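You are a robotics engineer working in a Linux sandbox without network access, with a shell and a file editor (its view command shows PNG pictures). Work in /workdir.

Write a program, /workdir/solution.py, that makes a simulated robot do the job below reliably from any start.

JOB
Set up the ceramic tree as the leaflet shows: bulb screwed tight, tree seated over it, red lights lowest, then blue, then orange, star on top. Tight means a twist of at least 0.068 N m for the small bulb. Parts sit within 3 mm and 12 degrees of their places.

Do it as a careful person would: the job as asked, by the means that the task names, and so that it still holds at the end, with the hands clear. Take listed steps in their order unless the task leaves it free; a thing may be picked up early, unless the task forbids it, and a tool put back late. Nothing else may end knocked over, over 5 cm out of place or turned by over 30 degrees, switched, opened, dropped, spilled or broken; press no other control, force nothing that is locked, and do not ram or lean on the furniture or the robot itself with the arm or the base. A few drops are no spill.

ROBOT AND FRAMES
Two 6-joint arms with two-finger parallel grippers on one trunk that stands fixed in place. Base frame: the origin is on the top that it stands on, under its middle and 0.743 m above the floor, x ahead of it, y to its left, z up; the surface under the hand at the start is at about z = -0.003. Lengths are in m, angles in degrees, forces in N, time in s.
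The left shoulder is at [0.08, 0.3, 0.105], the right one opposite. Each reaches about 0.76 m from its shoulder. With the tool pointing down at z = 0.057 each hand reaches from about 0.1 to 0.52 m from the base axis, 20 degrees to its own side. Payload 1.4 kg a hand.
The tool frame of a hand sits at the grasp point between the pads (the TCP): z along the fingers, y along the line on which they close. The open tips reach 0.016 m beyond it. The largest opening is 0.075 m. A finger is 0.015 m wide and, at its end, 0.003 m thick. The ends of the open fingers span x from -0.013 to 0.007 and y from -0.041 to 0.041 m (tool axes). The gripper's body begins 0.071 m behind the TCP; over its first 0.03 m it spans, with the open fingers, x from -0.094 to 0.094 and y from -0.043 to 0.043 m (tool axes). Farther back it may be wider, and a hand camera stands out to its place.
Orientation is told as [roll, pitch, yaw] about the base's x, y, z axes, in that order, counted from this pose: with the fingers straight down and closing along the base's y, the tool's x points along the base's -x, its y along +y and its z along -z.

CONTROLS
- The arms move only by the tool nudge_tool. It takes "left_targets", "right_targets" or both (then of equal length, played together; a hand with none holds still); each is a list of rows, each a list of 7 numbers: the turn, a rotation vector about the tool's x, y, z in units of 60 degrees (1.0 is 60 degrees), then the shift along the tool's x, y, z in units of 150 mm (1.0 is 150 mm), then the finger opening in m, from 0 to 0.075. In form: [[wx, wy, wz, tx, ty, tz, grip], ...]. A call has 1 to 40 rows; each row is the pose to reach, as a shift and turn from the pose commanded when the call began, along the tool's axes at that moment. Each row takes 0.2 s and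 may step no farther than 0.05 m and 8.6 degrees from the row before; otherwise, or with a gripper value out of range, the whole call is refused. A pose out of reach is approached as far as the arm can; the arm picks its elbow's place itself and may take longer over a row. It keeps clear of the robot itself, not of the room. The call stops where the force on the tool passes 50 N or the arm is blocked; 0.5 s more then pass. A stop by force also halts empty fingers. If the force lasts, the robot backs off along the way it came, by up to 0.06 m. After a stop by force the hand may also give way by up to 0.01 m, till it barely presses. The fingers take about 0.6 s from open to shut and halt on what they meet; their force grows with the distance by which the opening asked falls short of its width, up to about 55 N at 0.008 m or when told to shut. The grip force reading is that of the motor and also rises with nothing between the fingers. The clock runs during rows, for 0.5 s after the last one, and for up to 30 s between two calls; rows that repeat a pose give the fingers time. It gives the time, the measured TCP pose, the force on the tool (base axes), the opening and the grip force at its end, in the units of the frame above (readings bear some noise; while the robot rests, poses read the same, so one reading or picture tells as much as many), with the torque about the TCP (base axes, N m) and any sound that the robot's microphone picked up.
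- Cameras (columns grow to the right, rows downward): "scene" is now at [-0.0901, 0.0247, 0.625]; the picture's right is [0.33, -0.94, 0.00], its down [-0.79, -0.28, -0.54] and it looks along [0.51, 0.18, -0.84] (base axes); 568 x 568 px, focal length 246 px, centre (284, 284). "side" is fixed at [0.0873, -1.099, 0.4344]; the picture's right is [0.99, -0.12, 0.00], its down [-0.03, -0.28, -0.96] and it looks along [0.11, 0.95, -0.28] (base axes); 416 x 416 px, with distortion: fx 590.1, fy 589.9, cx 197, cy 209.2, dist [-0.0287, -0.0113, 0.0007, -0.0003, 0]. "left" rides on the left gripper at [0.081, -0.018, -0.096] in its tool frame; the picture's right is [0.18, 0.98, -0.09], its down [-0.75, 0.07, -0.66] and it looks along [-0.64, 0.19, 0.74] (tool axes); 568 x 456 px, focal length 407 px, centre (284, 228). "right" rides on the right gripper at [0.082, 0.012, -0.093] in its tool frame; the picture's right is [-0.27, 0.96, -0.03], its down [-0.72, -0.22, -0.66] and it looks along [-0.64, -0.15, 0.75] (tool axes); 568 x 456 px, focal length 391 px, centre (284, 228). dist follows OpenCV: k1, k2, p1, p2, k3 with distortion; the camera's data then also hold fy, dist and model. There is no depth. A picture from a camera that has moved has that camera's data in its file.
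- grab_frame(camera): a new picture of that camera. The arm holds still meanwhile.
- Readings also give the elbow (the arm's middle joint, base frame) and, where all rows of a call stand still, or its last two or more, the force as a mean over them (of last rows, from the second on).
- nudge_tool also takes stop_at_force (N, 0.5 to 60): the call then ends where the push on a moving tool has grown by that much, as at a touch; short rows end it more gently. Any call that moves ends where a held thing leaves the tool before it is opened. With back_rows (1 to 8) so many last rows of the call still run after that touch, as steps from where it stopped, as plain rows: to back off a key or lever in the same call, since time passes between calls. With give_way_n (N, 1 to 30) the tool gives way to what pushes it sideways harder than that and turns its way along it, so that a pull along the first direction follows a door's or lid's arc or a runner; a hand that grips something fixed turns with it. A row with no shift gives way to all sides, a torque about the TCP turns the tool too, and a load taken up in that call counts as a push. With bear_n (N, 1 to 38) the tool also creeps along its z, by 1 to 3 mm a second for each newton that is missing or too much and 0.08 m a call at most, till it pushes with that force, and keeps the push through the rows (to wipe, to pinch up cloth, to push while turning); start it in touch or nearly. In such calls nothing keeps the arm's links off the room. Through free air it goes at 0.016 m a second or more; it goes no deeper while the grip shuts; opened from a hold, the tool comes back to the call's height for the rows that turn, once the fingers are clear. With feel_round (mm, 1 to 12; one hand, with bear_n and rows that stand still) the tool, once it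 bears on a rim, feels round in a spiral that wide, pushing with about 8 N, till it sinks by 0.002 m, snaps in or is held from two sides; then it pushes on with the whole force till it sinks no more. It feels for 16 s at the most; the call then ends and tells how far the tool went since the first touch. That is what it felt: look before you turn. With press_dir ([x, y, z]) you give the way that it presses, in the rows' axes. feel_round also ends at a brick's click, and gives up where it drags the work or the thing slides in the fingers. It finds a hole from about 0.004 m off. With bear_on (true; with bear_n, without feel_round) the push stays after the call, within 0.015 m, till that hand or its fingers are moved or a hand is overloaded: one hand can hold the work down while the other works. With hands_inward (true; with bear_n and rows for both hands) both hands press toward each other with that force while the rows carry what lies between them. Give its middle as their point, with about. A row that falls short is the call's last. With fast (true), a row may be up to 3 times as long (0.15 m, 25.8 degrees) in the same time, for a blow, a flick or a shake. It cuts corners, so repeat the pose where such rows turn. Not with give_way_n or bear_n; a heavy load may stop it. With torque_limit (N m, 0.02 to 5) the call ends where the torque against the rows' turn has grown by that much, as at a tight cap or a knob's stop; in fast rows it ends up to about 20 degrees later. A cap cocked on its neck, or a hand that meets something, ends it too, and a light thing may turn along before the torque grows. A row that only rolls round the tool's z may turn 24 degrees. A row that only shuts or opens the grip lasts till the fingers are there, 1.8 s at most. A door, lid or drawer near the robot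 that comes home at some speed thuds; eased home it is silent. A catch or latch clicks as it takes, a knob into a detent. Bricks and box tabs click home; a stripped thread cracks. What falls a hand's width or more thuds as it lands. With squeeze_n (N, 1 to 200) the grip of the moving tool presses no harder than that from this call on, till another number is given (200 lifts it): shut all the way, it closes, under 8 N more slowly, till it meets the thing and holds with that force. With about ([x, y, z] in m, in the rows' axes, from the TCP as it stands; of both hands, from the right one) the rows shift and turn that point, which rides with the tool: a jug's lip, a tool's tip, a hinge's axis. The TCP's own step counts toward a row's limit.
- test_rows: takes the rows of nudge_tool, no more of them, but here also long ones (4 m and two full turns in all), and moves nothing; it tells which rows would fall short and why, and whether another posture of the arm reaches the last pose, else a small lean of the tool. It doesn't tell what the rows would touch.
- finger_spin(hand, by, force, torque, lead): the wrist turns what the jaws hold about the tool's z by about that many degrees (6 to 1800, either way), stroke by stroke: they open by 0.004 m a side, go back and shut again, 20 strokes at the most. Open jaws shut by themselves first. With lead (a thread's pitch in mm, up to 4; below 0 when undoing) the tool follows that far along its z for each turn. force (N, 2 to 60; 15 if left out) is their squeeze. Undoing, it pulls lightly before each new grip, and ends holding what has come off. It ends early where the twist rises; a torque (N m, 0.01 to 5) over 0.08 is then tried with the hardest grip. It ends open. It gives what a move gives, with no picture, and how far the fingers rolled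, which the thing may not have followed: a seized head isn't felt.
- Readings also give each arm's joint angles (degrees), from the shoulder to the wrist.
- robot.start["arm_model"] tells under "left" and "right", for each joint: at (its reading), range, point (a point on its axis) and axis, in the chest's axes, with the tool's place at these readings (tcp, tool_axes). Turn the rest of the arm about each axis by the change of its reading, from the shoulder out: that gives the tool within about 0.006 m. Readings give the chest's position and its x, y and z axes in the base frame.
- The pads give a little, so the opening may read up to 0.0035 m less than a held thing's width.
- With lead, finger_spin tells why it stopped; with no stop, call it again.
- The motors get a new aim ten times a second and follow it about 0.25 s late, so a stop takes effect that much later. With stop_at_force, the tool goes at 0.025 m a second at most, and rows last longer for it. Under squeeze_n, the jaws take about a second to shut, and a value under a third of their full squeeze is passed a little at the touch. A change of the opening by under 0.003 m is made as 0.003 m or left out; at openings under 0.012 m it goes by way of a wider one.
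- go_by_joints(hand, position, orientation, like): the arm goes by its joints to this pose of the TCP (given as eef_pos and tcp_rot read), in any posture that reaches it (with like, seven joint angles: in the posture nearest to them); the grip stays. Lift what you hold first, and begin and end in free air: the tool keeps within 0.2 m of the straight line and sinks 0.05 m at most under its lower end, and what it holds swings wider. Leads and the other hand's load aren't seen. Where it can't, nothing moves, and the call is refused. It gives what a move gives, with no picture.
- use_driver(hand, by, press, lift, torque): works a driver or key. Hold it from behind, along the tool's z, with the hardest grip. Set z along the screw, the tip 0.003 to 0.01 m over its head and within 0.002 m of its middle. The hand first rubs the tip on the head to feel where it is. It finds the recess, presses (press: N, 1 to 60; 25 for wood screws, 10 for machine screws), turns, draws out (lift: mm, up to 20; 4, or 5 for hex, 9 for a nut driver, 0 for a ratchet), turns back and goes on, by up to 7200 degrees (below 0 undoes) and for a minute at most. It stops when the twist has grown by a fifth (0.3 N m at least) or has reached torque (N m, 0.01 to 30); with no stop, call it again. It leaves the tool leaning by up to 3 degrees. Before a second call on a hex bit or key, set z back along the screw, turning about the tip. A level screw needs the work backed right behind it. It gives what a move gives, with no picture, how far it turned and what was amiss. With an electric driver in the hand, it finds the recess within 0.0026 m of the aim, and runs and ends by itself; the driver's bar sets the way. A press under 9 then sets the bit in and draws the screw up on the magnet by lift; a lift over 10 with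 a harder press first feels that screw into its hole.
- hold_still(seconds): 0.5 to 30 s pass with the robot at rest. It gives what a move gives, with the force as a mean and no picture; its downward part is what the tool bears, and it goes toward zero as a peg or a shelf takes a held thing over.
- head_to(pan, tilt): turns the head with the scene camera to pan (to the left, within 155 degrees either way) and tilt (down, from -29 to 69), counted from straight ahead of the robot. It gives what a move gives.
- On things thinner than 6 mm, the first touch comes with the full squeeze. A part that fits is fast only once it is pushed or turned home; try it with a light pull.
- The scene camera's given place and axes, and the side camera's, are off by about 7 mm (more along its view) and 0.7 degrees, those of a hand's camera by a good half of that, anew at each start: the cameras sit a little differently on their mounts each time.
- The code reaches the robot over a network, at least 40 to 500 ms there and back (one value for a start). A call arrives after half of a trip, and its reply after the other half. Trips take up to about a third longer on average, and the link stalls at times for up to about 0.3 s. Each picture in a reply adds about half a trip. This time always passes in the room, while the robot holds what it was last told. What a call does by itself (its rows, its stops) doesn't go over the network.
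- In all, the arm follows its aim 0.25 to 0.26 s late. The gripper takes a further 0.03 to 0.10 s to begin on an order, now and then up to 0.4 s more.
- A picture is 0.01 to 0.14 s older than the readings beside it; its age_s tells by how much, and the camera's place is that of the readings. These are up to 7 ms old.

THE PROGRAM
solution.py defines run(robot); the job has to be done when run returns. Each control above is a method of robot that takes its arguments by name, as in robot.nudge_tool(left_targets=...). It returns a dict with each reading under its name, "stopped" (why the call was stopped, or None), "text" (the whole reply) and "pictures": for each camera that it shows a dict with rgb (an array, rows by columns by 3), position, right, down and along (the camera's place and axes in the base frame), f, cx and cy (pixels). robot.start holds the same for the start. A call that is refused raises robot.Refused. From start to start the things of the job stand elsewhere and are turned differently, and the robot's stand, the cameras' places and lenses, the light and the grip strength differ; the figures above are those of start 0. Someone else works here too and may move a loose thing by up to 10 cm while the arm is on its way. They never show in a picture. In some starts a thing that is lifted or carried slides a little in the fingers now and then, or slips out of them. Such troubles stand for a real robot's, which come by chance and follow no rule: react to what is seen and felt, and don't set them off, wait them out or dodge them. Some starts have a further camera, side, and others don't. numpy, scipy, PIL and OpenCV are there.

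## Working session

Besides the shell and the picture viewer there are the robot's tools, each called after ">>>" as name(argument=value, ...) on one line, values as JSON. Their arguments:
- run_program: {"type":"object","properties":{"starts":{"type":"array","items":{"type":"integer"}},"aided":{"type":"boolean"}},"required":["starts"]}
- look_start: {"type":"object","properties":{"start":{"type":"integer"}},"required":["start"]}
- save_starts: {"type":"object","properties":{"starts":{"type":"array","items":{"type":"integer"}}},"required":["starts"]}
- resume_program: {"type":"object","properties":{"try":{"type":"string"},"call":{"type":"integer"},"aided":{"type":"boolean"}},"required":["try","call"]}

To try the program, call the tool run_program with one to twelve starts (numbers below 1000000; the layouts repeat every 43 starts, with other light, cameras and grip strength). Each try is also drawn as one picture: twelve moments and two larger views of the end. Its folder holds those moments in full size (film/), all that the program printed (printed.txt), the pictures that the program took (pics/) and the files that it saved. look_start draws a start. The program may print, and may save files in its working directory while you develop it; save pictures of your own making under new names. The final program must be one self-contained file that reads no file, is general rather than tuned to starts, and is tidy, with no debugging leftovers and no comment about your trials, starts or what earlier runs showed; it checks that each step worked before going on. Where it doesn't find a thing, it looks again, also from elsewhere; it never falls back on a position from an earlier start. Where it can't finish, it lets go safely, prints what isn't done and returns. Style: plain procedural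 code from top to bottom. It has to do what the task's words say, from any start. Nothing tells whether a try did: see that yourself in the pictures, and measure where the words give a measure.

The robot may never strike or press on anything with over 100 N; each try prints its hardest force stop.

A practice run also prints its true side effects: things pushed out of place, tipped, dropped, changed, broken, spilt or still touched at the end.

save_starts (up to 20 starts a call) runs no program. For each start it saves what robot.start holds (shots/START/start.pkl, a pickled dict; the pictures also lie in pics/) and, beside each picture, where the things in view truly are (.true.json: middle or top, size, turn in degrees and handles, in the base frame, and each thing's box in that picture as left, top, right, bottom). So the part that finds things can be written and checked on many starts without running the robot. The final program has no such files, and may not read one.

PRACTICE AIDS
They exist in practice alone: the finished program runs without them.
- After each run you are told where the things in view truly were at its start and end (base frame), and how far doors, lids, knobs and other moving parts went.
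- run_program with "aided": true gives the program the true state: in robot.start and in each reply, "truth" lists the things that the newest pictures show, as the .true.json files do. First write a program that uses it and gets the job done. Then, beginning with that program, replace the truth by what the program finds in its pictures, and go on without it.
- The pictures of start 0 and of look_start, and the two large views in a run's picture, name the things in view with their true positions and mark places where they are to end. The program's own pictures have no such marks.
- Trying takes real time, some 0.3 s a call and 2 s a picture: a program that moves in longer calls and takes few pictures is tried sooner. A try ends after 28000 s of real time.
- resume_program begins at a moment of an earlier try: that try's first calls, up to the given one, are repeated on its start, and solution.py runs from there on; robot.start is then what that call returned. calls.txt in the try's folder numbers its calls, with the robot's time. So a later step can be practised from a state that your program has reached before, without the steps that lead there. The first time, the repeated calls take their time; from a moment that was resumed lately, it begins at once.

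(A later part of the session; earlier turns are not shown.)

```bash
cd /workdir && cat src/g_move.py src/i_look.py src/k_grasp.py
```

```text
# ---------------------------------------------------------------- moving
# A joint stops short of its aim because of friction. That lag is learnt and added to each aim.

def friction(q):
    return ((0.27, 0.3, 0.3, 0.45, 0.55, 0.55) + (0, 0.1, 0.09, 0.35, 0.7, 0) * np.abs(joint_loads(q))) * DEG


def told_joints(hand, T):
    return plain_joints(shift(*shoulder(hand)), T)


def told_pose(hand, q):
    return plain_links(shift(*shoulder(hand)), q)[-1]


def note(reply):
    S.reply = reply
    for hand in SIDE:
        note_joints(hand, reply)
    return reply


def reset_aim(hand):
    """Makes the arm's aim known again, after a call that ended early or moved by itself."""
    T = told_pose(hand, S.arm[hand].joints)
    angles = Rotation.from_matrix(T[:3, :3] * (-1, 1, -1)).as_euler("xyz", degrees=True)
    S.arm[hand].aim = T
    try:
        note(S.robot.go_by_joints(hand=hand, position=T[:3, 3].tolist(), orientation=angles.tolist()))
    except S.robot.Refused as e:
        print("REFUSED", e)  # DEV


def send(hand, aims, still=1, pace=1.0, **options):
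    """Runs the arm's aim through these joint angles. False if the call ended early."""
    arm = S.arm[hand]
    poses = []
    for a, b in zip([told_joints(hand, arm.aim)] + list(aims), aims):
        for count in range(1, 200):
            T = told_pose(hand, np.linspace(a, b, count + 1))
            steps = move_size(inv(T[:-1]) @ T[1:])
            if length(steps[:, :3]).max() < 0.045 * pace and length(steps[:, 3:]).max() < 8 * DEG * pace ** 0.5:
                break
        poses += list(T[1:])
    poses += poses[-1:] * still
    for first in range(0, len(poses), 20):
        rows = move_size(inv(arm.aim) @ np.array(poses[first:first + 20]))
        rows = np.c_[rows[:, 3:] / (60 * DEG), rows[:, :3] / 0.15, np.full(len(rows), arm.grip)]
        reply = note(S.robot.nudge_tool(**{hand + "_targets": rows.tolist()}, **options))
        arm.aim = poses[first:first + 20][-1]
        if reply["stopped"] or "out of reach" in reply["text"]:
            reset_aim(hand)
            return False
    return True


def follow(hand, way, lead=1.0, free=True, **options):
    """Takes the joints along a list of postures, with each aim ahead by the joint's lag."""
    arm, six = S.arm[hand], np.arange(6)
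    start, ahead, ways, aims = arm.joints, 0.8 * (told_joints(hand, arm.aim) - arm.joints), np.zeros(6), []
    if np.abs(way[-1] - start).max() > 10 * DEG:
        arm.lag = arm.usual_lag.copy()
    for a, b in zip([start] + list(way), way):
        moving = np.abs(b - a) > 0.015 * DEG
        ways = np.where(moving, np.sign(b - a), ways)
        lag = ways * arm.lag[(ways > 0).astype(int), six] * friction(b) * lead
        turned_back = np.abs((lag - ahead) * moving).max() > 0.5 * DEG
        ahead = np.where(moving, lag, ahead)
        aims += [a + ahead, b + ahead] if turned_back else [b + ahead]
    done = send(hand, aims, **options)
    if done and free:
        lag = (aims[-1] - arm.joints) * ways / friction(arm.joints)
        for j in np.flatnonzero(ways):
            k, went = int(ways[j] > 0), (arm.joints[j] - start[j]) * ways[j]
            if went < 0.06 * DEG:
                arm.lag[k, j] = np.clip(lag[j] + 0.05, arm.lag[k, j], 3)
            elif moving[j]:
                arm.lag[k, j] += 0.5 * (np.clip(lag[j], -0.5, 3) - arm.lag[k, j])
                arm.usual_lag[k, j] += 0.15 * (np.clip(lag[j], 0, 2.2) - arm.usual_lag[k, j])
    return done


JOINT_SETS = np.array(list(itertools.product((0, 1), repeat=6)), float)[1:]


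def miss_of(T, goal, point):
    """How far a point of the tool, and the tool's turn, are from those at the goal (base axes)."""
    turned = Rotation.from_matrix(goal[:3, :3] @ np.swapaxes(T[..., :3, :3], -1, -2)).as_rotvec()
    return np.concatenate([point_of(goal, point) - point_of(T, point), turned], -1)


def edge_to(hand, goal, point, within, degrees=1.5, tries=5, free=True):
    """Brings a point of the tool to within (x, y, z) mm of its place, using the joints that do so most surely."""
    arm, allowed = S.arm[hand], np.r_[np.ones(3) * within * MM, np.ones(3) * degrees * DEG]
    for attempt in range(tries + 1):
        misses = miss_of(tool_at(hand, arm.joints + 1e-5 * np.eye(7, 6, -1)), goal, point) / allowed
        if length(misses[0]) < 1 or attempt == tries:
            return length(misses[0]) < 1.5
        J = (misses[0] - misses[1:]).T / 1e-5
        used = J * JOINT_SETS[:, None]
        steps = np.linalg.solve(np.swapaxes(used, 1, 2) @ used + np.eye(6) / (12 * DEG) ** 2,
                                (misses[0] @ used)[..., None])[..., 0]
        going_on = (told_joints(hand, arm.aim) - arm.joints) * np.sign(steps) > 0.4 * friction(arm.joints)
        scatter = np.where(going_on, 0.1, 0.16) * DEG * JOINT_SETS
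        best = (((misses[0] - steps @ J.T) ** 2).sum(1) + scatter ** 2 @ (J ** 2).sum(0)
                + 1e6 * (joint_room(arm.joints + steps) < min(joint_room(arm.joints), 0))).argmin()
        if not follow(hand, [arm.joints + steps[best]], np.where(going_on[best], 1, 0.9), free, pace=0.4):
            return False


# ---------------------------------------------------------------- getting about and looking with the hands

def solids_of(thing):
    T, s = pose_of(thing), size() * MM
    if thing.kind == "board":
        return [box(T @ shift(0, 0, BOARD[2] * s / 2), BOARD * (s, s, s / 2))]
    if thing.kind == "base":
        return [cone(spot_on(thing, (0, 0, z)), height * s, r0 * s, r1 * s)
                for z, height, r0, r1 in [(0, 14, 62, 60), (14, 16, 53, 46), (30, 13, 11, 11)]
                ] + [box(T @ shift(0, 0, 34 * s), (22 * s, 22 * s, 5 * s))]
    if thing.kind == "tree":
        cups = [cone(spot_on(thing, (x, y, z - 12)), 12 * s, 8 * s, 8 * s) for x, y, z in sum(CUPS.values(), [])]
        return cups + [cone(spot_on(thing, (0, 0, z0)), (z1 - z0) * s, r0 * s, r1 * s)
                       for z0, z1, r0, r1 in BRANCHES + [(163, 187, 10.4, 10.4)]]
    if thing.kind == "star":
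        return [box(T @ shift(0, 0, 40.5 * s), (22 * s, 6 * s, 21 * s)), rod(T[:3, 3], spot_on(thing, (0, 0, 20)), 5 * s)]
    rods = [(6, 20, 6.8), (29, 36, 11.1), (40, 47, 6.8)] if thing.kind == "bulb" else [(2, 36, 2.6), (15, 27, 6.2)]
    return [rod(spot_on(thing, (0, 0, z0)), spot_on(thing, (0, 0, z1)), r * s) for z0, z1, r in rods]


def things_solids(without=()):
    return [solid for thing in S.things if thing not in without for solid in solids_of(thing)]


def room_solids(hand):
    """The rest of the robot, the leaflet, the wall behind it and the other things on the table, made a bit bigger."""
    solids = robot_solids(hand) + [rod(foot, foot + UP * 0.22, 0.055) for foot in S.bottles]
    if S.leaflet is not None:
        solids += [box(S.leaflet @ CARD @ shift(0.04, 0, 0.15), (0.052, 0.225, 0.165)),
                   box(S.leaflet @ shift(0.1, 0, 0), (0.11, 0.225, 0.03)),
                   box(S.leaflet @ shift(0.39, 0, 0), (0.2, 1.5, 1.5))]
    return solids


def all_solids(hand, without=()):
    return room_solids(hand) + things_solids(list(without) + riders(hand))


def balls_of(kind, T):
    """Balls round a thing that has the pose T."""
    along = {"tree": [(25, 25), (65, 55), (110, 48), (150, 20)], "star": [(3, 3), (14, 6), (38.5, 23)],
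             "bulb": [(6.5, 6.6), (15, 7), (31, 11.1), (44, 9)]}.get(kind, [(2.4, 2.4), (17, 6.5), (25, 6), (34, 4.5)])
    balls = [(0, 0, z, r) for z, r in along]
    if kind == "tree":
        balls += [(*at, 14) for at in lathe([(62, 14)], count=16)] + [(*at, 14) for at in lathe([(36, 14)], count=8)]
    balls = np.array(balls) * MM * size()
    return np.c_[carry(T, balls[:, :3]), balls[:, 3]]


def load_of(hand):
    for thing in riders(hand):
        return balls_of(thing.kind, inv(tool_at(hand)) @ pose_of(thing))


def travel(hand, goal):
    """Takes the arm to a posture, round whatever is in the way; the other arm, if it is idle, goes aside first."""
    arm = S.arm[hand]
    if not S.arm[OTHER[hand]].busy and (goal != parked(hand)).any():
        park(OTHER[hand])
    way = find_way(hand, arm.joints, goal, all_solids(hand), max(arm.opening, arm.grip), load_of(hand))
    if not follow(hand, way[1:], pace=0.6 if riders(hand) else 0.9, still=2):
        raise Trouble("the %s arm was stopped on its way" % hand)


def park(hand):
    if np.abs(S.arm[hand].joints - parked(hand)).max() > 5 * DEG:
        travel(hand, parked(hand))


def set_grip(hand, opening, **options):
    S.arm[hand].grip = opening
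    return note(S.robot.nudge_tool(**{hand + "_targets": [[0, 0, 0, 0, 0, 0, opening]]}, **options))


def in_sight(hand, tools, points, opening, solids):
    """For each pose of the tool, which of the points its camera would see."""
    view, cameras = S.arm[hand].view, tools @ mount_of(hand)
    local = carry(inv(cameras), points)
    uv = pixels(view, local)
    fingers = cv2.dilate(covered(view, [(hand_shape(opening), inv(mount_of(hand)), 0)]), disc(3))
    seen = in_picture(view, uv, 12) & (local[..., 2] > 0.06) & (sample(fingers, np.clip(uv, -9, 999)) == 0)
    i, j = np.nonzero(seen)
    line = points[j, None] + (cameras[i, :3, 3] - points[j])[:, None] * np.geomspace(0.04, 0.8, 9)[:, None]
    for solid in solids:
        near = length(np.cross(unit(line[:, -1] - line[:, 0]), solid[1] - line[:, 0])) < solid[2]
        hidden = distance_to(solid, line[near].reshape(-1, 3)).reshape(-1, 9).min(1, initial=1) < 0
        seen[i[near][hidden], j[near][hidden]] = False
    return seen


def facing(ahead):
    """Turns that take the z axis to these directions."""
    return turn(2, heading(ahead)) @ turn(1, np.arccos(unit(ahead)[..., 2]))


def vantage(hand, points, distances, earlier=(), target=None, steep=(40, 85), gap=0.03):
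    """The posture that shows the points best, and its worth.

    earlier lists views as (camera's place, which points it showed); a new direction is worth more than an old one."""
    arm, count, draw = S.arm[hand], 4000, S.random.uniform
    wanted = 0.3 ** sum((shown for _, shown in earlier), np.zeros(len(points)))
    aims = points[S.random.choice(len(points), (count, 2), p=wanted / wanted.sum())].mean(1)
    ahead = (turn(2, draw(0, 2 * np.pi, count)) @ turn(1, draw(*steep, count) * DEG))[:, :3, 0]
    in_camera = facing(rays(arm.view, np.c_[draw(200, 370, count), draw(90, 230, count)]))
    cameras = (shift(*(aims - ahead * draw(*distances, (count, 1))).T) @ facing(ahead)
               @ turn(2, draw(0, 2 * np.pi, count)) @ inv(in_camera))
    q = joints_for(hand, cameras @ inv(mount_of(hand)))
    q = q[joint_room(q) > 6 * DEG][:350]
    if len(q):
        q = q[clearance(hand, q, all_solids(hand), arm.opening, load_of(hand), far=gap) >= gap]
    if not len(q):
        return None, 0.0
    tools = tool_at(hand, q)
    eyes = (tools @ mount_of(hand))[:, None, :3, 3]
    worth = in_sight(hand, tools, points, arm.opening, things_solids([target] + riders(hand))) * wanted
    for eye, shown in earlier:
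        worth *= np.where(shown, np.minimum(angle_between(eyes - points, eye - points) / (50 * DEG), 1), 1)
    worth = (worth * np.minimum(distances[1] / length(eyes - points), 1) ** 2).mean(1)
    worth /= 1 + 0.4 * length((q - arm.joints) * REACH)
    return q[worth.argmax()], worth.max()


def wobble(thing):
    """How far a thing may have moved since it was last seen, without anything being amiss."""
    if thing.on in SIDE:
        pads = inv(thing.anchor) @ shift(0, 0, 0.009)
        return doubt_of(np.array([0.1, 0.02, 0.1]), np.array([0.15, 0.35, 0.15]), scaled(pads, 1 / size()))
    if thing.kind in LANDMARKS:
        return doubt_of(np.array([0.08, 0.08, 0.005]), np.array([0.003, 0.003, 0.1]))
    return doubt_of(0.12, 0.4, middle_of(thing))


def look(hand):
    """Takes a picture with a hand's camera and brings up to date all that it shows."""
    view = S.arm[hand].view = take_picture(hand)

    def order(thing):
        return thing.kind not in LANDMARKS, angle_between(as_seen(view, pose_of(thing))[:3, 3], (0, -0.2, 1))

    view.shown = {thing: track(view, thing, wobble(thing)) for thing in sorted(S.things, key=order) if thing.sure}
    for thing, found in view.shown.items():
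        if found is False:
            view.shown[thing] = found = bool(track(view, thing, 300 * wobble(thing)))
        thing.misses = 0 if found else thing.misses + (found is False)
    return view


def go_and_look(points, distances, earlier, hands=SIDE, **options):
    """Moves the hand that sees the points best and looks; adds the view to the list of earlier ones."""
    offers = {hand: vantage(hand, points, distances, earlier, **options) for hand in hands}
    hand = max(offers, key=lambda name: offers[name][1])
    if offers[hand][1] <= 0:
        raise Trouble("no place to look from")
    travel(hand, offers[hand][0])
    solids = things_solids([options.get("target")] + riders(hand))
    earlier.append((camera_at(hand)[:3, 3], in_sight(hand, tool_at(hand)[None], points, S.arm[hand].opening, solids)[0]))
    return look(hand)


# ---------------------------------------------------------------- choosing how to hold a thing and where to take it
# A hold is the tool's pose in the thing's frame. Costs are in rough units; inf means that it can't be done.

LIFT = {"tree": 0.07, "star": 0.022, "bulb": 0.024, **dict.fromkeys(LIGHTS, 0.022)}  # how far it goes straight up
LENGTH = {"bulb": GLASS[-1][1], **dict.fromkeys(LIGHTS, HEAD[-1][1])}
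TO_TAKE, TO_LET_GO = 0.010, 0.006  # how much wider than a thing the fingers open
EXTRA_MOVE = 2.5


def width_of(kind, hold):
    return (LENGTH[kind] if kind in LENGTH and abs(hold[2, 1]) > 0.7 else 2 * GIRTH[kind]) * MM * size()


def holds_for(kind):
    """Holds across a thing (by height on it, point of the pads and lean of the tool) and end to end, with costs."""
    spots = {"tree": [(176, 0, 5, 0)], "star": [(41, 0, 7, 0), (46, 0, 10, 0.4)],
             "bulb": [(32, 0, 8, 0), (32, 0, 11, 0.5)]}.get(
        kind, [(21, 1, 10, 0), (23, 1, 11.5, 0.3), (20, -1, 12.5, 0.4), (20, 3, 12.5, 0.4)])
    holds, costs = [], []
    for (height, x, z, cost), lean in itertools.product(spots, range(-130, 131, 10)):
        holds.append(shift(0, 0, height * MM * size()) @ turn(1, np.pi + lean * DEG) @ shift(-x * MM, 0, -z * MM))
        end_on = np.exp(-((lean - 38) / 14) ** 2) * (kind in LIGHTS)  # the camera would look along its axis
        costs.append(cost + 1.5 * end_on + 0.004 * abs(lean) + 2 * (kind == "bulb" and lean != 0))
    for way in (1, -1) if kind in LENGTH else ():
        holds.append(shift(0, 0, LENGTH[kind] * MM * size() / 2) @ turn(0, way * np.pi / 2) @ shift(0, 0, -0.011))
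        costs.append(3)
    return np.array(holds), np.array(costs)


def spins_for(kind, giving):
    """The turns about its own axis that make no difference to a thing."""
    step = {"star": (180, 90), "tree": (10, 90)}.get(kind, (15, 7.5))[giving]
    return turn(2, np.arange(0, 360, step) * DEG)


def work_cost(hand, tools, opening, lift, without, sights):
    """What it costs to go down to, and up from, each pose of the tool, while seeing some points."""
    shape, tools = tools.shape[:-2], tools.reshape(-1, 4, 4)
    raised = shift(0, 0, np.array([0, 0.5, 1]) * lift)[:, None] @ tools
    q = joints_for(hand, raised)
    room = joint_room(q).min(0)
    cost = np.where(room > 2.5 * DEG, 1.5 * np.clip(1 - room / (14 * DEG), 0, 1) ** 2, np.inf)
    things = things_solids(without)
    for level, solids, least, plenty in [(0, things, 1.2, 9), (2, things, 1.2, 9), (1, things, 1.2, 9),
                                         (1, room_solids(hand), 2, 9)]:
        left = np.flatnonzero(np.isfinite(cost))
        if len(left):
            gap = clearance(hand, q[level, left], solids, opening, tip_slack=0.007, far=0.01) / MM
            cost[left] += np.where(gap > least, 2 * (np.maximum(plenty - gap, 0) / (plenty - least)) ** 2, np.inf)
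    left = np.flatnonzero(np.isfinite(cost))
    if len(left):
        cost[left] += 1 - in_sight(hand, raised[2, left], sights, opening, things).mean(1)
    return cost.reshape(shape)


def cost_table(kind, T, holds, without, giving):
    """The cost of taking a thing from the pose T, or of giving it up there, by hand, hold and spin."""
    tools = T @ spins_for(kind, giving) @ holds[:, None]
    heights = (165, 187) if kind == "tree" else (13, 16) if giving else (13, 1.5 * MIDDLE[kind])
    sights = carry(T, lathe([(4, z) for z in heights], count=3) * MM * size())
    openings = np.array([width_of(kind, hold) for hold in holds]) + (TO_LET_GO if giving else TO_TAKE)
    table = np.zeros((2,) + tools.shape[:2])
    for (k, hand), opening in itertools.product(enumerate(SIDE), set(openings)):
        table[k, openings == opening] = work_cost(hand, tools[openings == opening], opening, LIFT[kind], without, sights)
    return table


def seat_pose(seat):
    return footing(seat, S.x)


def seats_for(kind):
    """The places where things of this kind belong."""
    if kind in ("bulb", "tree"):
        on, places = the("base"), [(0, 0, 29.5 if kind == "tree" else 36)]
    else:
        on, places = the("tree"), [(x, y, z - STEM[-1][1]) for x, y, z in CUPS.get(kind, [(0, 0, 187)])]
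    return [Record(name=(kind, k), on=on, anchor=shift(*np.array(place) * MM)) for k, place in enumerate(places)]


def gap_at(points, solids):
    return np.min([distance_to(solid, np.atleast_2d(points)) for solid in solids], axis=0)


def stops_for(thing):
    """Places where a thing can be put down in order to take it anew: holes of the board, free spots on the table."""
    kind, stops = thing.kind, []
    for board in all_of("board"):
        for x, y, z in {"tree": [], "bulb": [BULB_HOLE], "star": HOLES + [STAR_HOLE]}.get(kind, HOLES):
            if gap_at(spot_on(board, (x, y, z + 10)), things_solids([thing, board])) > 0.016:
                stops.append(Record(name=None, on=board, anchor=shift(x * MM, y * MM, (z - STEM[-1][1]) * MM)))
    spots = GRID[::3, ::3].reshape(-1, 3)
    spots = spots[(spots[:, 0] > 0.14) & (length(spots) < 0.5) & (length(spots - pose_of(thing)[:3, 3]) < 0.3)]
    solids = things_solids([thing]) + room_solids("left") + room_solids("right")
    spots = spots[gap_at(spots + UP * (table_height() + 0.01), solids) > (0.1 if kind == "tree" else 0.05)]
    for x, y, _ in S.random.permutation(spots)[:24 * (kind != "star")]:
        lying = shift(0, 0, GIRTH[kind] * MM * size()) @ turn(0, np.pi / 2) @ shift(0, 0, -MIDDLE[kind] * MM)
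        stops.append(Record(name=None, on=None, anchor=shift(x, y, 0) @ turn(2, S.random.uniform(0, 2 * np.pi))
                            @ (np.eye(4) if kind == "tree" else lying)))
    return stops


def hold_on(thing):
    return inv(pose_of(thing)) @ tool_at(thing.on)


def plan_moves(thing, seats, stops=()):
    """For each seat, the first move on the cheapest way there, by up to two stops."""
    kind = thing.kind
    holds, hold_costs = holds_for(kind)
    if thing.on in SIDE:
        holds, hold_costs = np.r_[holds, [hold_on(thing)]], np.r_[hold_costs, 0]
        taking = np.full((2, len(holds), 1), np.inf)
        taking[list(SIDE).index(thing.on), -1] = 0
    else:
        taking = cost_table(kind, pose_of(thing), holds, [thing], False)
        taking += S.random.uniform(0, 0.5 * thing.tries, taking.shape[:2] + (1,))
    places = list(seats) + list(stops)
    giving = np.array([cost_table(kind, seat_pose(place), holds, [thing], place in seats).min(2) for place in places])
    first = (taking.min(2) + hold_costs + giving).reshape(len(places), -1)
    step = (giving[:, None] + giving + hold_costs).min((2, 3)) + EXTRA_MOVE
    step[:len(seats)] = np.inf
    np.fill_diagonal(step, 0)
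    total = first.min(1)[:, None] + (step[:, :, None] + step).min(1)
    moves = []
    for goal in range(len(seats)):
        place = total[:, goal].argmin()
        hand, hold = divmod(first[place].argmin(), len(holds))
        moves.append(Record(thing=thing, cost=total[place, goal], hand=list(SIDE)[hand], to=places[place],
                            hold=spins_for(kind, False)[taking[hand, hold].argmin()] @ holds[hold], seat=seats[goal]))
    return moves


def share_out(things, seats):
    """Straight moves that give each thing a seat of its own as cheaply as can be, the cheapest first."""
    moves = [plan_moves(thing, seats) for thing in things]
    costs = np.array([[min(move.cost, 7 + 0.001 * min(move.cost, 99)) for move in row] for row in moves])
    chosen = [moves[i][j] for i, j in zip(*linear_sum_assignment(costs))]
    return sorted(chosen, key=lambda move: min(move.cost, 7) + 2 * move.thing.tries)


def next_move(things, seats):
    for move in share_out(things, seats):
        if move.cost > 4.5:
            move = plan_moves(move.thing, [move.seat], stops_for(move.thing))[0]
        if np.isfinite(move.cost):
            return move
    raise Trouble("no way was found to take the %s to its place" % things[0].kind)
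```

```bash
cd /workdir && cat src/l_skills.py src/z_run.py; cat dev_rec.py mk.sh lib.py; ls
```

```text
# ---------------------------------------------------------------- taking and putting

def glide(hand, goal, free=True, pace=0.2):
    """Takes the tool slowly along a straight line."""
    now = tool_at(hand)
    move = move_size(inv(now) @ goal)
    shares = np.linspace(0, 1, int(length(move[:3]) / 0.012) + 2)[1:, None]
    way = joints_for(hand, now @ small_move(shares * move))
    if (joint_room(way) < -1.5 * DEG).any():
        raise Trouble("the %s hand can't reach" % hand)
    if not follow(hand, list(way), free=free, pace=pace):
        raise Trouble("the %s hand was stopped" % hand)


def standoff(hand, T):
    """A roomy pose near T, with a free straight line between the two."""
    arm = S.arm[hand]
    ways = unit(np.r_[[UP, UP / 2 - T[:3, 2]], lathe([(0.7, 1), (1, 0.3)], count=8)])
    poses = shift(*(ways[:, None] * np.array([0, 0.008, 0.016, 0.027, 0.04])[:, None]).T) @ T
    q = joints_for(hand, poses)
    gap = clearance(hand, np.nan_to_num(q).reshape(-1, 6), all_solids(hand), max(arm.opening, arm.grip), load_of(hand))
    gap = np.where(joint_room(q) > 2 * DEG, gap.reshape(q.shape[:2]), -1)
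    worth = np.minimum(gap, 0.022) - 0.03 * length((poses - T)[..., :3, 3]) - 0.03 * length((poses - T)[..., :2, 3])
    worth[1:][np.minimum.accumulate(gap[1:]) < min(gap[0, 0] - 0.0005, 0.006)] = -2
    return poses[np.unravel_index(worth.argmax(), worth.shape)]


def confirm(hand, thing):
    """Looks, and makes sure that the picture does not speak against the thing being where it should be."""
    if thing.on == hand and not is_holding(hand, thing):
        raise Trouble("the %s has left the fingers" % thing.kind)
    view = look(hand)
    if view.shown[thing] is False and not track(view, thing, 2000 * wobble(thing)):
        raise Trouble("the %s is not seen where it was" % thing.kind)
    thing.misses = 0
    return view


def is_holding(hand, thing):
    return S.arm[hand].width > width_of(thing.kind, hold_on(thing)) - 0.0065


SQUEEZE = {"tree": 45, "bulb": 14}


def take(hand, thing, hold):
    """Goes down round a thing, with its eye on it, and grips it."""
    kind, width = thing.kind, width_of(thing.kind, hold)
    planned, pads = pose_of(thing) @ hold, (0, 0, 0.011)

    def goal(lift):
        off = miss_of(planned, pose_of(thing) @ hold, pads)
        if length(off[:3]) > 0.012 or angle_between(pose_of(thing)[:3, 2], (planned @ inv(hold))[:3, 2]) > 12 * DEG:
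            raise Trouble("the %s has moved" % kind)
        return shift(*off[:3] + UP * lift) @ planned

    set_grip(hand, width + TO_TAKE)
    travel(hand, joints_for(hand, standoff(hand, goal(0.022))))
    look(hand)
    glide(hand, goal(0.022))
    confirm(hand, thing)
    for lift, within in [(0.008, (1.5, 1.5, 2.5)), (0, (1.3, 1.3, 1))]:
        edge_to(hand, goal(lift), pads, np.array(within), 2.5, 3)
        look(hand)
    edge_to(hand, goal(0), pads, np.array([1.6, 1.6, 1.2]), 3, 2)
    S.log("take", kind, thing.number, "miss", miss_of(tool_at(hand), goal(0), pads) / U6)  # DEV
    set_grip(hand, 0, squeeze_n=SQUEEZE.get(kind, 20))
    S.log("  width", S.arm[hand].width / MM, width / MM, "force", S.reply[hand + "_gripper_force"])  # DEV
    if not -0.0065 < S.arm[hand].width - width < 0.003:
        set_grip(hand, width + TO_TAKE)
        raise Trouble("the fingers did not get hold of the %s" % kind)
    pinch(hand, thing)


def pinch(hand, thing):
    """Notes that a thing now rides on a hand, squarely between the pads."""
    jog(thing.on)
    ride_on(thing, hand)
    pads = inv(thing.anchor) @ shift(0, 0, 0.011)
    unsettle(thing, doubt_of(np.array([0.5, 2, 0.5]), np.array([3, 2, 3]), scaled(pads, 1 / size())))
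    x = with_changes()
    T = inv(tool_at(hand, x=x)) @ pose_of(thing, x)
    if abs(pads[2, 1]) < 0.7:
        assume_zero(np.c_[point_of(T, (0, 0, pads[2, 3]))[:, 1], T[:, 1, 2]], [0.25 * MM, 1.2 * DEG])
    S.arm[hand].opening = width_of(thing.kind, pads)


def jog(thing, amount=40):
    """Notes that a big thing, and what it stands on, may have been pushed a little."""
    if thing in S.things:
        unsettle(thing, amount * wobble(thing))
        jog(thing.on, amount)


def lift_off(hand, height):
    """Straight up, then away to where there is room."""
    for share in (1, 0.6, 0.3):
        if joint_room(joints_for(hand, shift(0, 0, share * height) @ tool_at(hand))) > -DEG:
            glide(hand, shift(0, 0, share * height) @ tool_at(hand), False, 0.12)
            break
    glide(hand, standoff(hand, tool_at(hand)))


def let_go(hand, thing, carrier):
    width = width_of(thing.kind, hold_on(thing))
    ride_on(thing, carrier)
    set_grip(hand, width + TO_LET_GO)


def bring(hand, thing, place, steps):
    """Brings a held thing over its place and down by steps (height, allowed miss sideways), looking at each."""
    kind = thing.kind
    costs = cost_table(kind, seat_pose(place), hold_on(thing)[None], [thing], True)[list(SIDE).index(hand), 0]
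    if not np.isfinite(costs.min()):
        raise Trouble("the %s can't be put there as it is held" % kind)
    spin = spins_for(kind, True)[costs.argmin()]
    lead = (0, 0, 0) if seat_pose(place)[2, 2] > 0.5 else (0, 0, MIDDLE[kind] * MM * size())

    def goal(lift):
        return shift(0, 0, lift) @ seat_pose(place) @ spin @ hold_on(thing)

    travel(hand, joints_for(hand, standoff(hand, goal(LIFT[kind]))))
    confirm(hand, thing)
    glide(hand, goal(LIFT[kind]))
    confirm(hand, thing)
    for k, (lift, within) in enumerate(steps):
        allowed = np.array([within, within, 1.5])
        for _ in range(3):
            edge_to(hand, goal(lift * MM), point_of(inv(hold_on(thing)), lead), allowed, 2.5, 3, free=k == 0)
            confirm(hand, thing)
            miss = miss_of(tool_at(hand), goal(lift * MM), point_of(inv(hold_on(thing)), lead))
            S.log("  bring", kind, lift, miss / U6, "slip", move_size(inv(thing.anchor) @ inv(hold_on(thing))) / U6, np.array(S.reply[hand + "_force"]))  # DEV
            if length(miss[:3] / MM / allowed) < 1.4:
                break
        else:
            if length(miss[:3] / MM / allowed) > 2.2:
                raise Trouble("the %s does not go into its place" % kind)
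    return spin


STEPS = {"tree": [(60, 3), (35, 3), (13, 1.2), (5, 1.5), (0, 2)], "bulb": [(10, 1), (4, 1.5), (0, 2)]}


def put(hand, thing, place):
    """Puts a held thing in its place, and checks that it stays there."""
    kind = thing.kind
    steps = STEPS.get(kind, [(15, 0.8), (8, 1.3), (1.5, 1.6)]) if place.on else [(8, 3), (1.5 * (kind != "tree"), 4)]
    spin = bring(hand, thing, place, steps)
    if kind in STEPS and place.on:
        glide(hand, shift(0, 0, -0.003) @ tool_at(hand), False)
    let_go(hand, thing, place.on)
    jog(place.on)
    if kind == "tree":
        doubt = doubt_of(1.5, np.array([0.7, 0.7, 3]))
    else:
        doubt = doubt_of(np.array([0.5, 0.5, 1.5]), 4) if place.on else doubt_of(2, 5, middle_of(thing))
    set_pose(thing, place.on, place.anchor @ spin, doubt)
    look(hand)
    lift_off(hand, 0.022)
    confirm(hand, thing)
    S.log("put", kind, move_size(inv(seat_pose(place) @ spin) @ pose_of(thing)) / U6)  # DEV


def carry_out(move):
    hand, thing = move.hand, move.thing
    S.log("move", thing.kind, thing.number, hand, move.to.name, "cost", move.cost, "lean", round(wrap(np.arctan2(-move.hold[2, 0], move.hold[2, 2]) - np.pi) / DEG))  # DEV
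    S.at_work = hand, thing
    if thing.on != hand:
        take(hand, thing, move.hold)
        lift_off(hand, LIFT[thing.kind])
        confirm(hand, thing)
    put(hand, thing, move.to)
    S.at_work = None


# ---------------------------------------------------------------- screwing the bulb in

TIGHT = 0.068  # N m
HOME, PITCH = 29.3, 2.8  # the height of the bulb's foot on the base when it is home, and its thread's pitch (mm)


def bulb_height():
    return (inv(pose_of(the("base"))) @ pose_of(the("bulb")))[2, 3] / MM / size()


def over_bulb(yaw, lift=0.0):
    """Tool poses that grip the bulb from above, on the socket's axis."""
    x, y, z = spot_on(the("base"), (0, 0, np.clip(bulb_height(), HOME, 37) + MIDDLE["bulb"]))
    return shift(x, y, z + 0.008 + lift) @ turn(2, yaw) @ turn(1, np.pi)


def best_swing():
    """The hand, and the falling yaws of its tool, for the longest free stroke round the bulb."""
    yaws, best = np.arange(360, -150, -7.5) * DEG, (0, None, None)
    for hand in SIDE:
        cost = work_cost(hand, over_bulb(yaws), 0.038, 0.025, [the("bulb")], marks_of(the("base")))
        for first, count in itertools.product(range(48), range(5, 22)):
            worth = count / (2 + cost[first:first + count].max())
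            if worth > best[0]:
                best = worth, hand, yaws[first:first + count]
    if not best[0]:
        raise Trouble("no hand has room to turn the bulb")
    return best[1:]


def twist_on(hand, count):
    return np.mean([note(S.robot.hold_still(seconds=0.5))[hand + "_ft_torque"][2] for _ in range(count)])


def screw_in():
    """Turns the bulb stroke by stroke with a light grip that slips on it, then harder, till the twist is enough.

    The hand presses down meanwhile, so that the base stays where it is."""
    bulb, base = the("bulb"), the("base")
    hand, yaws = best_swing()
    S.at_work = hand, bulb
    opening = 2 * GIRTH["bulb"] * MM * size() + 0.013

    def swing(angles, press=0.0):
        if not follow(hand, list(joints_for(hand, over_bulb(angles, -press))), free=not press, still=2):
            raise Trouble("the hand was stopped while it turned")

    set_grip(hand, opening)
    travel(hand, joints_for(hand, standoff(hand, over_bulb(yaws[0], 0.025))))
    confirm(hand, bulb)
    glide(hand, over_bulb(yaws[0], 0.025))
    confirm(hand, bulb)
    glide(hand, over_bulb(yaws[0]))
    swing(yaws[:4])
    idle = twist_on(hand, 6)  # what the wrist's own friction shows as
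    swing(yaws[3::-1])
    squeeze, turned, hard = 6.0, 0.0, False
    for _ in range(40):
        confirm(hand, bulb)
        to_go = (bulb_height() - HOME) / PITCH * 360
        stroke = yaws[:4 if hard else int(np.clip(to_go + 40, 60, 150) / 7.5) + 1]
        edge_to(hand, over_bulb(yaws[0]), (0, 0, 0.008), np.array([1, 1, 2]), 2, 3)
        set_grip(hand, 0, squeeze_n=squeeze)
        swing(stroke, np.clip(squeeze, 6, 16) * MM)
        twist = twist_on(hand, 6 if hard else 2) - idle
        set_grip(hand, opening)
        jog(base, 400)
        unsettle(bulb, doubt_of(np.array([0.2, 0.2, 1]), 1))
        confirm(hand, bulb)
        turned += stroke[0] - stroke[-1]
        S.log("stroke", round(turned / DEG), "squeeze", squeeze, "twist", twist, "idle", idle, "height", bulb_height())  # DEV
        if hard and twist > TIGHT + 0.035 and bulb_height() < HOME + 3:
            S.tight = True
            break
        if hard and twist > TIGHT + 0.035:  # it binds before it is down: back out and start the thread anew
            set_grip(hand, 0, squeeze_n=squeeze + 8)
            swing(stroke[::-1], 0.008)
            set_grip(hand, opening)
        else:
            swing(stroke[::-1])
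        hard = twist > 0.04 or bulb_height() < HOME + 1.5 and turned > 850 * DEG
        squeeze = min(1.4 * max(squeeze, 8), 30) if hard else 6 + 4 * (turned > 1000 * DEG)
    lift_off(hand, 0.03)
    S.at_work = None


# ---------------------------------------------------------------- the job

def get_ready():
    """Lifts both hands straight out of the work, and measures how their cameras sit."""
    for hand in SIDE:
        reset_aim(hand)
        raised = S.arm[hand].joints + np.array([0, -25, -3, 0, 0, 0]) * DEG
        raised[3] = 86 * DEG
        follow(hand, [raised, parked(hand)], pace=0.7)
        for opening in (0.04, 0.075):
            set_grip(hand, opening)
            find_fingers(hand)


def sits_in(thing, seat):
    """Whether a thing is within 3 mm and 12 degrees of a seat."""
    T = inv(seat_pose(seat)) @ pose_of(thing)
    if thing.kind == "bulb":  # anywhere along its thread
        T[2, 3] -= np.clip(T[2, 3], -0.009, 0.002)
    turned = abs(wrap(heading(T[:, 0]), np.pi / 2)) if thing.kind in ("star", "tree") else 0
    return thing.on not in SIDE and length(T[:3, 3]) < 0.003 and np.hypot(angle_between(T[:3, 2], UP), turned) < 12 * DEG


def still_to_do(kind):
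    """The things of a kind that are in no seat, and the seats that are empty."""
    things, seats = all_of(kind), seats_for(kind)
    return ([thing for thing in things if not any(sits_in(thing, seat) for seat in seats)],
            [seat for seat in seats if not any(sits_in(thing, seat) for thing in things)])


def lose(thing):
    S.log("lost", thing.kind, thing.number)  # DEV
    S.lost_at.append(pose_of(thing)[:3, 3])
    forget(thing)


def check_on(thing):
    """Looks at a thing from other sides; it counts as lost unless two views show it."""
    earlier, shown = [], 0
    unsettle(thing, 100 * wobble(thing))
    while len(earlier) < 3 + shown and shown < 2:
        shown += bool(go_and_look(marks_of(thing), (0.16, 0.24), earlier, target=thing, steep=(25, 75)).shown[thing])
    if shown < 2:
        lose(thing)


def search(kind):
    """Looks for missing things: where one was lost, else round the board, then all over the table."""
    while S.lost_at:
        survey(S.lost_at.pop(), 0.14, lambda: not missing(), 6)
    survey(pose_of(the("board"))[:3, 3], 0.17, lambda: kind not in missing(), 8)
    survey(np.array([0.3, 0, 0]), 0.5, lambda: kind not in missing(), 30)


def recover():
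    """After a mishap: gets the hand clear, and finds out what has become of the thing that it worked on."""
    hand, thing = S.at_work
    S.at_work = None
    thing.tries += 1
    if thing.on == hand and not is_holding(hand, thing):
        ride_on(thing, None)
    if thing.on != hand and S.arm[hand].grip == 0:
        set_grip(hand, max(S.arm[hand].width + TO_TAKE, 0.022))
    lift_off(hand, 0.022)
    if thing.on != hand:
        check_on(thing)


def do_next():
    """Does the next piece of the job; False if there is none left."""
    held = [thing for thing in S.things if thing.on in SIDE]
    if not held:
        for thing in list(S.things):
            if thing.misses >= 3 and thing in S.things:
                check_on(thing)
        find_landmarks()
        search(None)
    for kind in [thing.kind for thing in held] + list(ORDER):
        loose, seats = still_to_do(kind)
        if seats and loose:
            carry_out(next_move(held or loose, seats))
        elif seats:
            search(kind)
            if kind in missing():
                raise Trouble("a %s part can't be found" % kind)
        elif kind == "bulb" and not S.tight:
            screw_in()
        else:
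            continue
        return True
    return False


ORDER = ("bulb", "tree") + LIGHTS + ("star",)


def run(robot):
    begin(robot)
    get_ready()
    find_landmarks()
    survey(pose_of(the("board"))[:3, 3], 0.17, lambda: not missing(), 10)
    mishaps = 0
    for _ in range(40):
        S.snap("next")  # DEV
        try:
            if S.at_work:
                recover()
            if not do_next():
                break
        except Trouble as trouble:
            S.log("TROUBLE", trouble)  # DEV
            mishaps += 1
            if mishaps > 4:
                break
    for hand in SIDE:
        park(hand)


import pickle,time,traceback,os
class Rec:
    def __init__(s,r): s.r=r; s.log=[]; s.start=r.start; s.Refused=r.Refused; s.n=0; s.t=0; s.truth=r.start.get('truth'); s.pics=0
    def __getattr__(s,n):
        def f(**k):
            s.n+=1
            try: o=getattr(s.r,n)(**k)
            except s.r.Refused as e: s.log.append((n,k,str(e))); raise
            c=dict(o)
            if c.get('pictures'): c['pictures']={a:{x:(cv2.imencode('.png',np.asarray(y))[1] if x=='rgb' else y) for x,y in p.items()} for a,p in o['pictures'].items()}; s.pics+=1
            s.log.append((n,k,c)); s.t=o.get('time',s.t) or s.t
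            if o.get('truth') and n=='grab_frame': s.truth=o['truth']
            if o.get('stopped') or n=='finger_spin' or 'out of reach' in o['text'] or 'sound' in o['text'].lower() or 'heard' in o['text'].lower(): _log('!!',n,o.get('stopped'),'|'.join(l for l in o['text'].split('\n') if not l.startswith(('left_','right_','chest','head ','time')))[:400])
            return o
        return f
def _fmt(a):
    if isinstance(a,np.ndarray): return str(np.round(a,1).tolist()).replace(' ','')
    if isinstance(a,float): return '%.3g'%a
    return str(a)
def _log(*a):
    with open('log.txt','a') as f: f.write('%d %.0fs p%d '%(REC.n,REC.t,REC.pics)+' '.join(_fmt(x) for x in a)+'\n')
def _plain(o,seen):
    if isinstance(o,Record):
        if id(o) not in seen: seen[id(o)]=d={'__rec':1}; d.update({k:_plain(v,seen) for k,v in vars(o).items() if k not in ('robot','log','snap','fits','fit','dbg','numbers','reply','shown','drawn','spots') or (k=='log' and o is not S)})
        return seen[id(o)]
    if isinstance(o,dict): return {k:_plain(v,seen) for k,v in o.items()}
    if isinstance(o,(list,tuple)): return type(o)(_plain(v,seen) for v in o)
    return o
def _back(o,seen):
    if isinstance(o,dict) and '__rec' in o:
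        if id(o) not in seen: seen[id(o)]=r=Record(); vars(r).update({k:_back(v,seen) for k,v in o.items() if k!='__rec'})
        return seen[id(o)]
    if isinstance(o,dict): return {k:_back(v,seen) for k,v in o.items()}
    if isinstance(o,(list,tuple)): return type(o)(_back(v,seen) for v in o)
    return o
def _snap(name):
    _log('SNAP',name); pickle.dump(_plain(S,{}),open('snap_%04d.pkl'%REC.n,'wb'))
def _load(path):
    vars(S).update(vars(_back(pickle.load(open(path,'rb')),{}))); S.numbers=itertools.count(1000); S.fits=[]
_take=take_picture; _LAST=[]
def _flush():
    if _LAST:
        v,n=_LAST.pop(); k=1.5; im=np.ascontiguousarray((255*(v.rgb[...,::-1]/255)**0.75).astype(np.uint8)); o=cv2.resize(im,None,fx=k,fy=k,interpolation=cv2.INTER_CUBIC)
        for f in getattr(v,'drawn',{}).values():
            if f is not None:
                for u,h in zip((pixels(v,carry(f.pose,f.edges.points))+.5)*k-.5,f.hit): cv2.circle(o,tuple((np.clip(u,-99,2000)*16).astype(int).tolist()),12,(0,255,0) if h else (255,0,255),-1,cv2.LINE_AA,4)
        if v.camera=='scene':
            for b in S.bottles: cv2.line(o,*[tuple(u) for u in (pixels(v,carry(inv(v.pose),[b,b+UP*.2]))*k).astype(int).tolist()],(0,0,255),2)
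            if S.leaflet is not None: cv2.polylines(o,[(pixels(v,carry(inv(v.pose)@S.leaflet,LEAFLET[0].corners))*k).astype(np.int32)],True,(255,255,0))
        cv2.putText(o,'%d %s'%(n,v.camera),(3,18),0,0.7,(0,255,255),2); cv2.imwrite('v%03d.jpg'%n,o,[1,88])
    S.fits=[]
def take_picture(camera):
    _flush(); v=_take(camera); v.drawn={}; _LAST.append((v,REC.pics)); return v
_track=track
def track(view,thing,*a,**k):
    r=_track(view,thing,*a,**k); d=getattr(view,'drawn',{}); old=d.get(thing.number)
    if thing.fit is not None and (old is None or thing.fit.share>old.share): d[thing.number]=thing.fit
    return r
def _report():
    for t in S.things:
        T=pose_of(t); _log(' ',t.number,t.kind,spot_on(t,(0,0,{'star':30.8,'bulb':26.6,'tree':93.5,'base':21.5,'board':7.6}.get(t.kind,19.4)))/MM,'tilt %.0f yaw %.0f'%(angle_between(T[:3,2],UP)/DEG,heading(T[:,0] if T[2,2]>.7 else T[:,2])/DEG))
_run=run; _begin=begin; RESUME=None
def run(robot):
    global REC,begin,get_ready
    REC=Rec(robot); S.fits=[]; S.log=_log; S.snap=_snap; t0=time.time(); open('log.txt','w').close()
    if RESUME:
        def begin(r): _load(RESUME); S.robot=r; REC.n=int(RESUME[-8:-4]); S.reply=r.start
        def get_ready(): pass
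    try: _run(REC)
    except Exception: _log(traceback.format_exc()); print(traceback.format_exc()[-300:])
    _flush(); _report(); _log('size %.3f table %.1f real %.0f'%(size(),table_height()/MM,time.time()-t0))
    pickle.dump((robot.start,REC.log),open('rec.pkl','wb'))
U6=np.array([MM]*3+[DEG]*3)
#!/bin/bash
# mk.sh [snapshot path] : dev build
cd /workdir; cat src/*.py dev_rec.py > solution.py
[ -n "$1" ] && echo "RESUME='/workdir/$1'" >> solution.py
[ -f dev_extra.py ] && cat dev_extra.py >> solution.py
python -c "import solution"
import pickle,json,os,sys,glob,time
from scipy.optimize import least_squares
for _f in sorted(glob.glob('/workdir/src/*.py')): exec(compile(open(_f).read(),_f,'exec'))
from crop import crop,mont
np.set_printoptions(precision=2,suppress=True,linewidth=220)
U6=np.array([MM]*3+[DEG]*3)
def draw(view,fits,k=2,centre=None,r=None,size=450):
    im=np.ascontiguousarray((255*(view.rgb[...,::-1]/255)**0.75).astype(np.uint8))
    if centre is None: o=cv2.resize(im,None,fx=k,fy=k,interpolation=cv2.INTER_CUBIC); m=lambda u:(u+0.5)*k-0.5
    else: o=crop(im,*centre,r,size); k=size/2/r; m=lambda u:(u-centre)*k+size/2
    for f in fits:
        if f is None: continue
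        for u,h in zip(m(pixels(view,carry(f.pose,f.edges.points))),f.hit): cv2.circle(o,tuple((u*16).astype(int)),14,(0,255,0) if h else (255,0,255),-1,cv2.LINE_AA,4)
    return o
def zoom(view,f,size=450,txt=''):
    u=pixels(view,carry(f.pose,f.edges.points)); o=draw(view,[f],centre=(u.min(0)+u.max(0))/2,r=np.ptp(u,axis=0).max()/2+12,size=size)
    cv2.putText(o,f'{txt} {f.share:.2f} n{f.count:.0f} s{f.surprise:.0f}',(3,14),0,0.45,(0,255,255)); return o
P.json
armfit.py
armfit2.py
ba.pkl
ba.py
cmp.py
crop.py
dev_collect.py
dev_fine.py
dev_rec.py
dev_shapes.py
dv.py
ekf_test.py
fake.py
feas.py
fingerfit.py
fit_all.py
lg.sh
lib.py
lib0.py
log.pkl
mk.sh
mont.py
pics
plot.py
rp.py
runs
scene_test.py
scratch
shots
show_fits.py
solution.py
src
start0
stats.py
t.py
view
why.py
```

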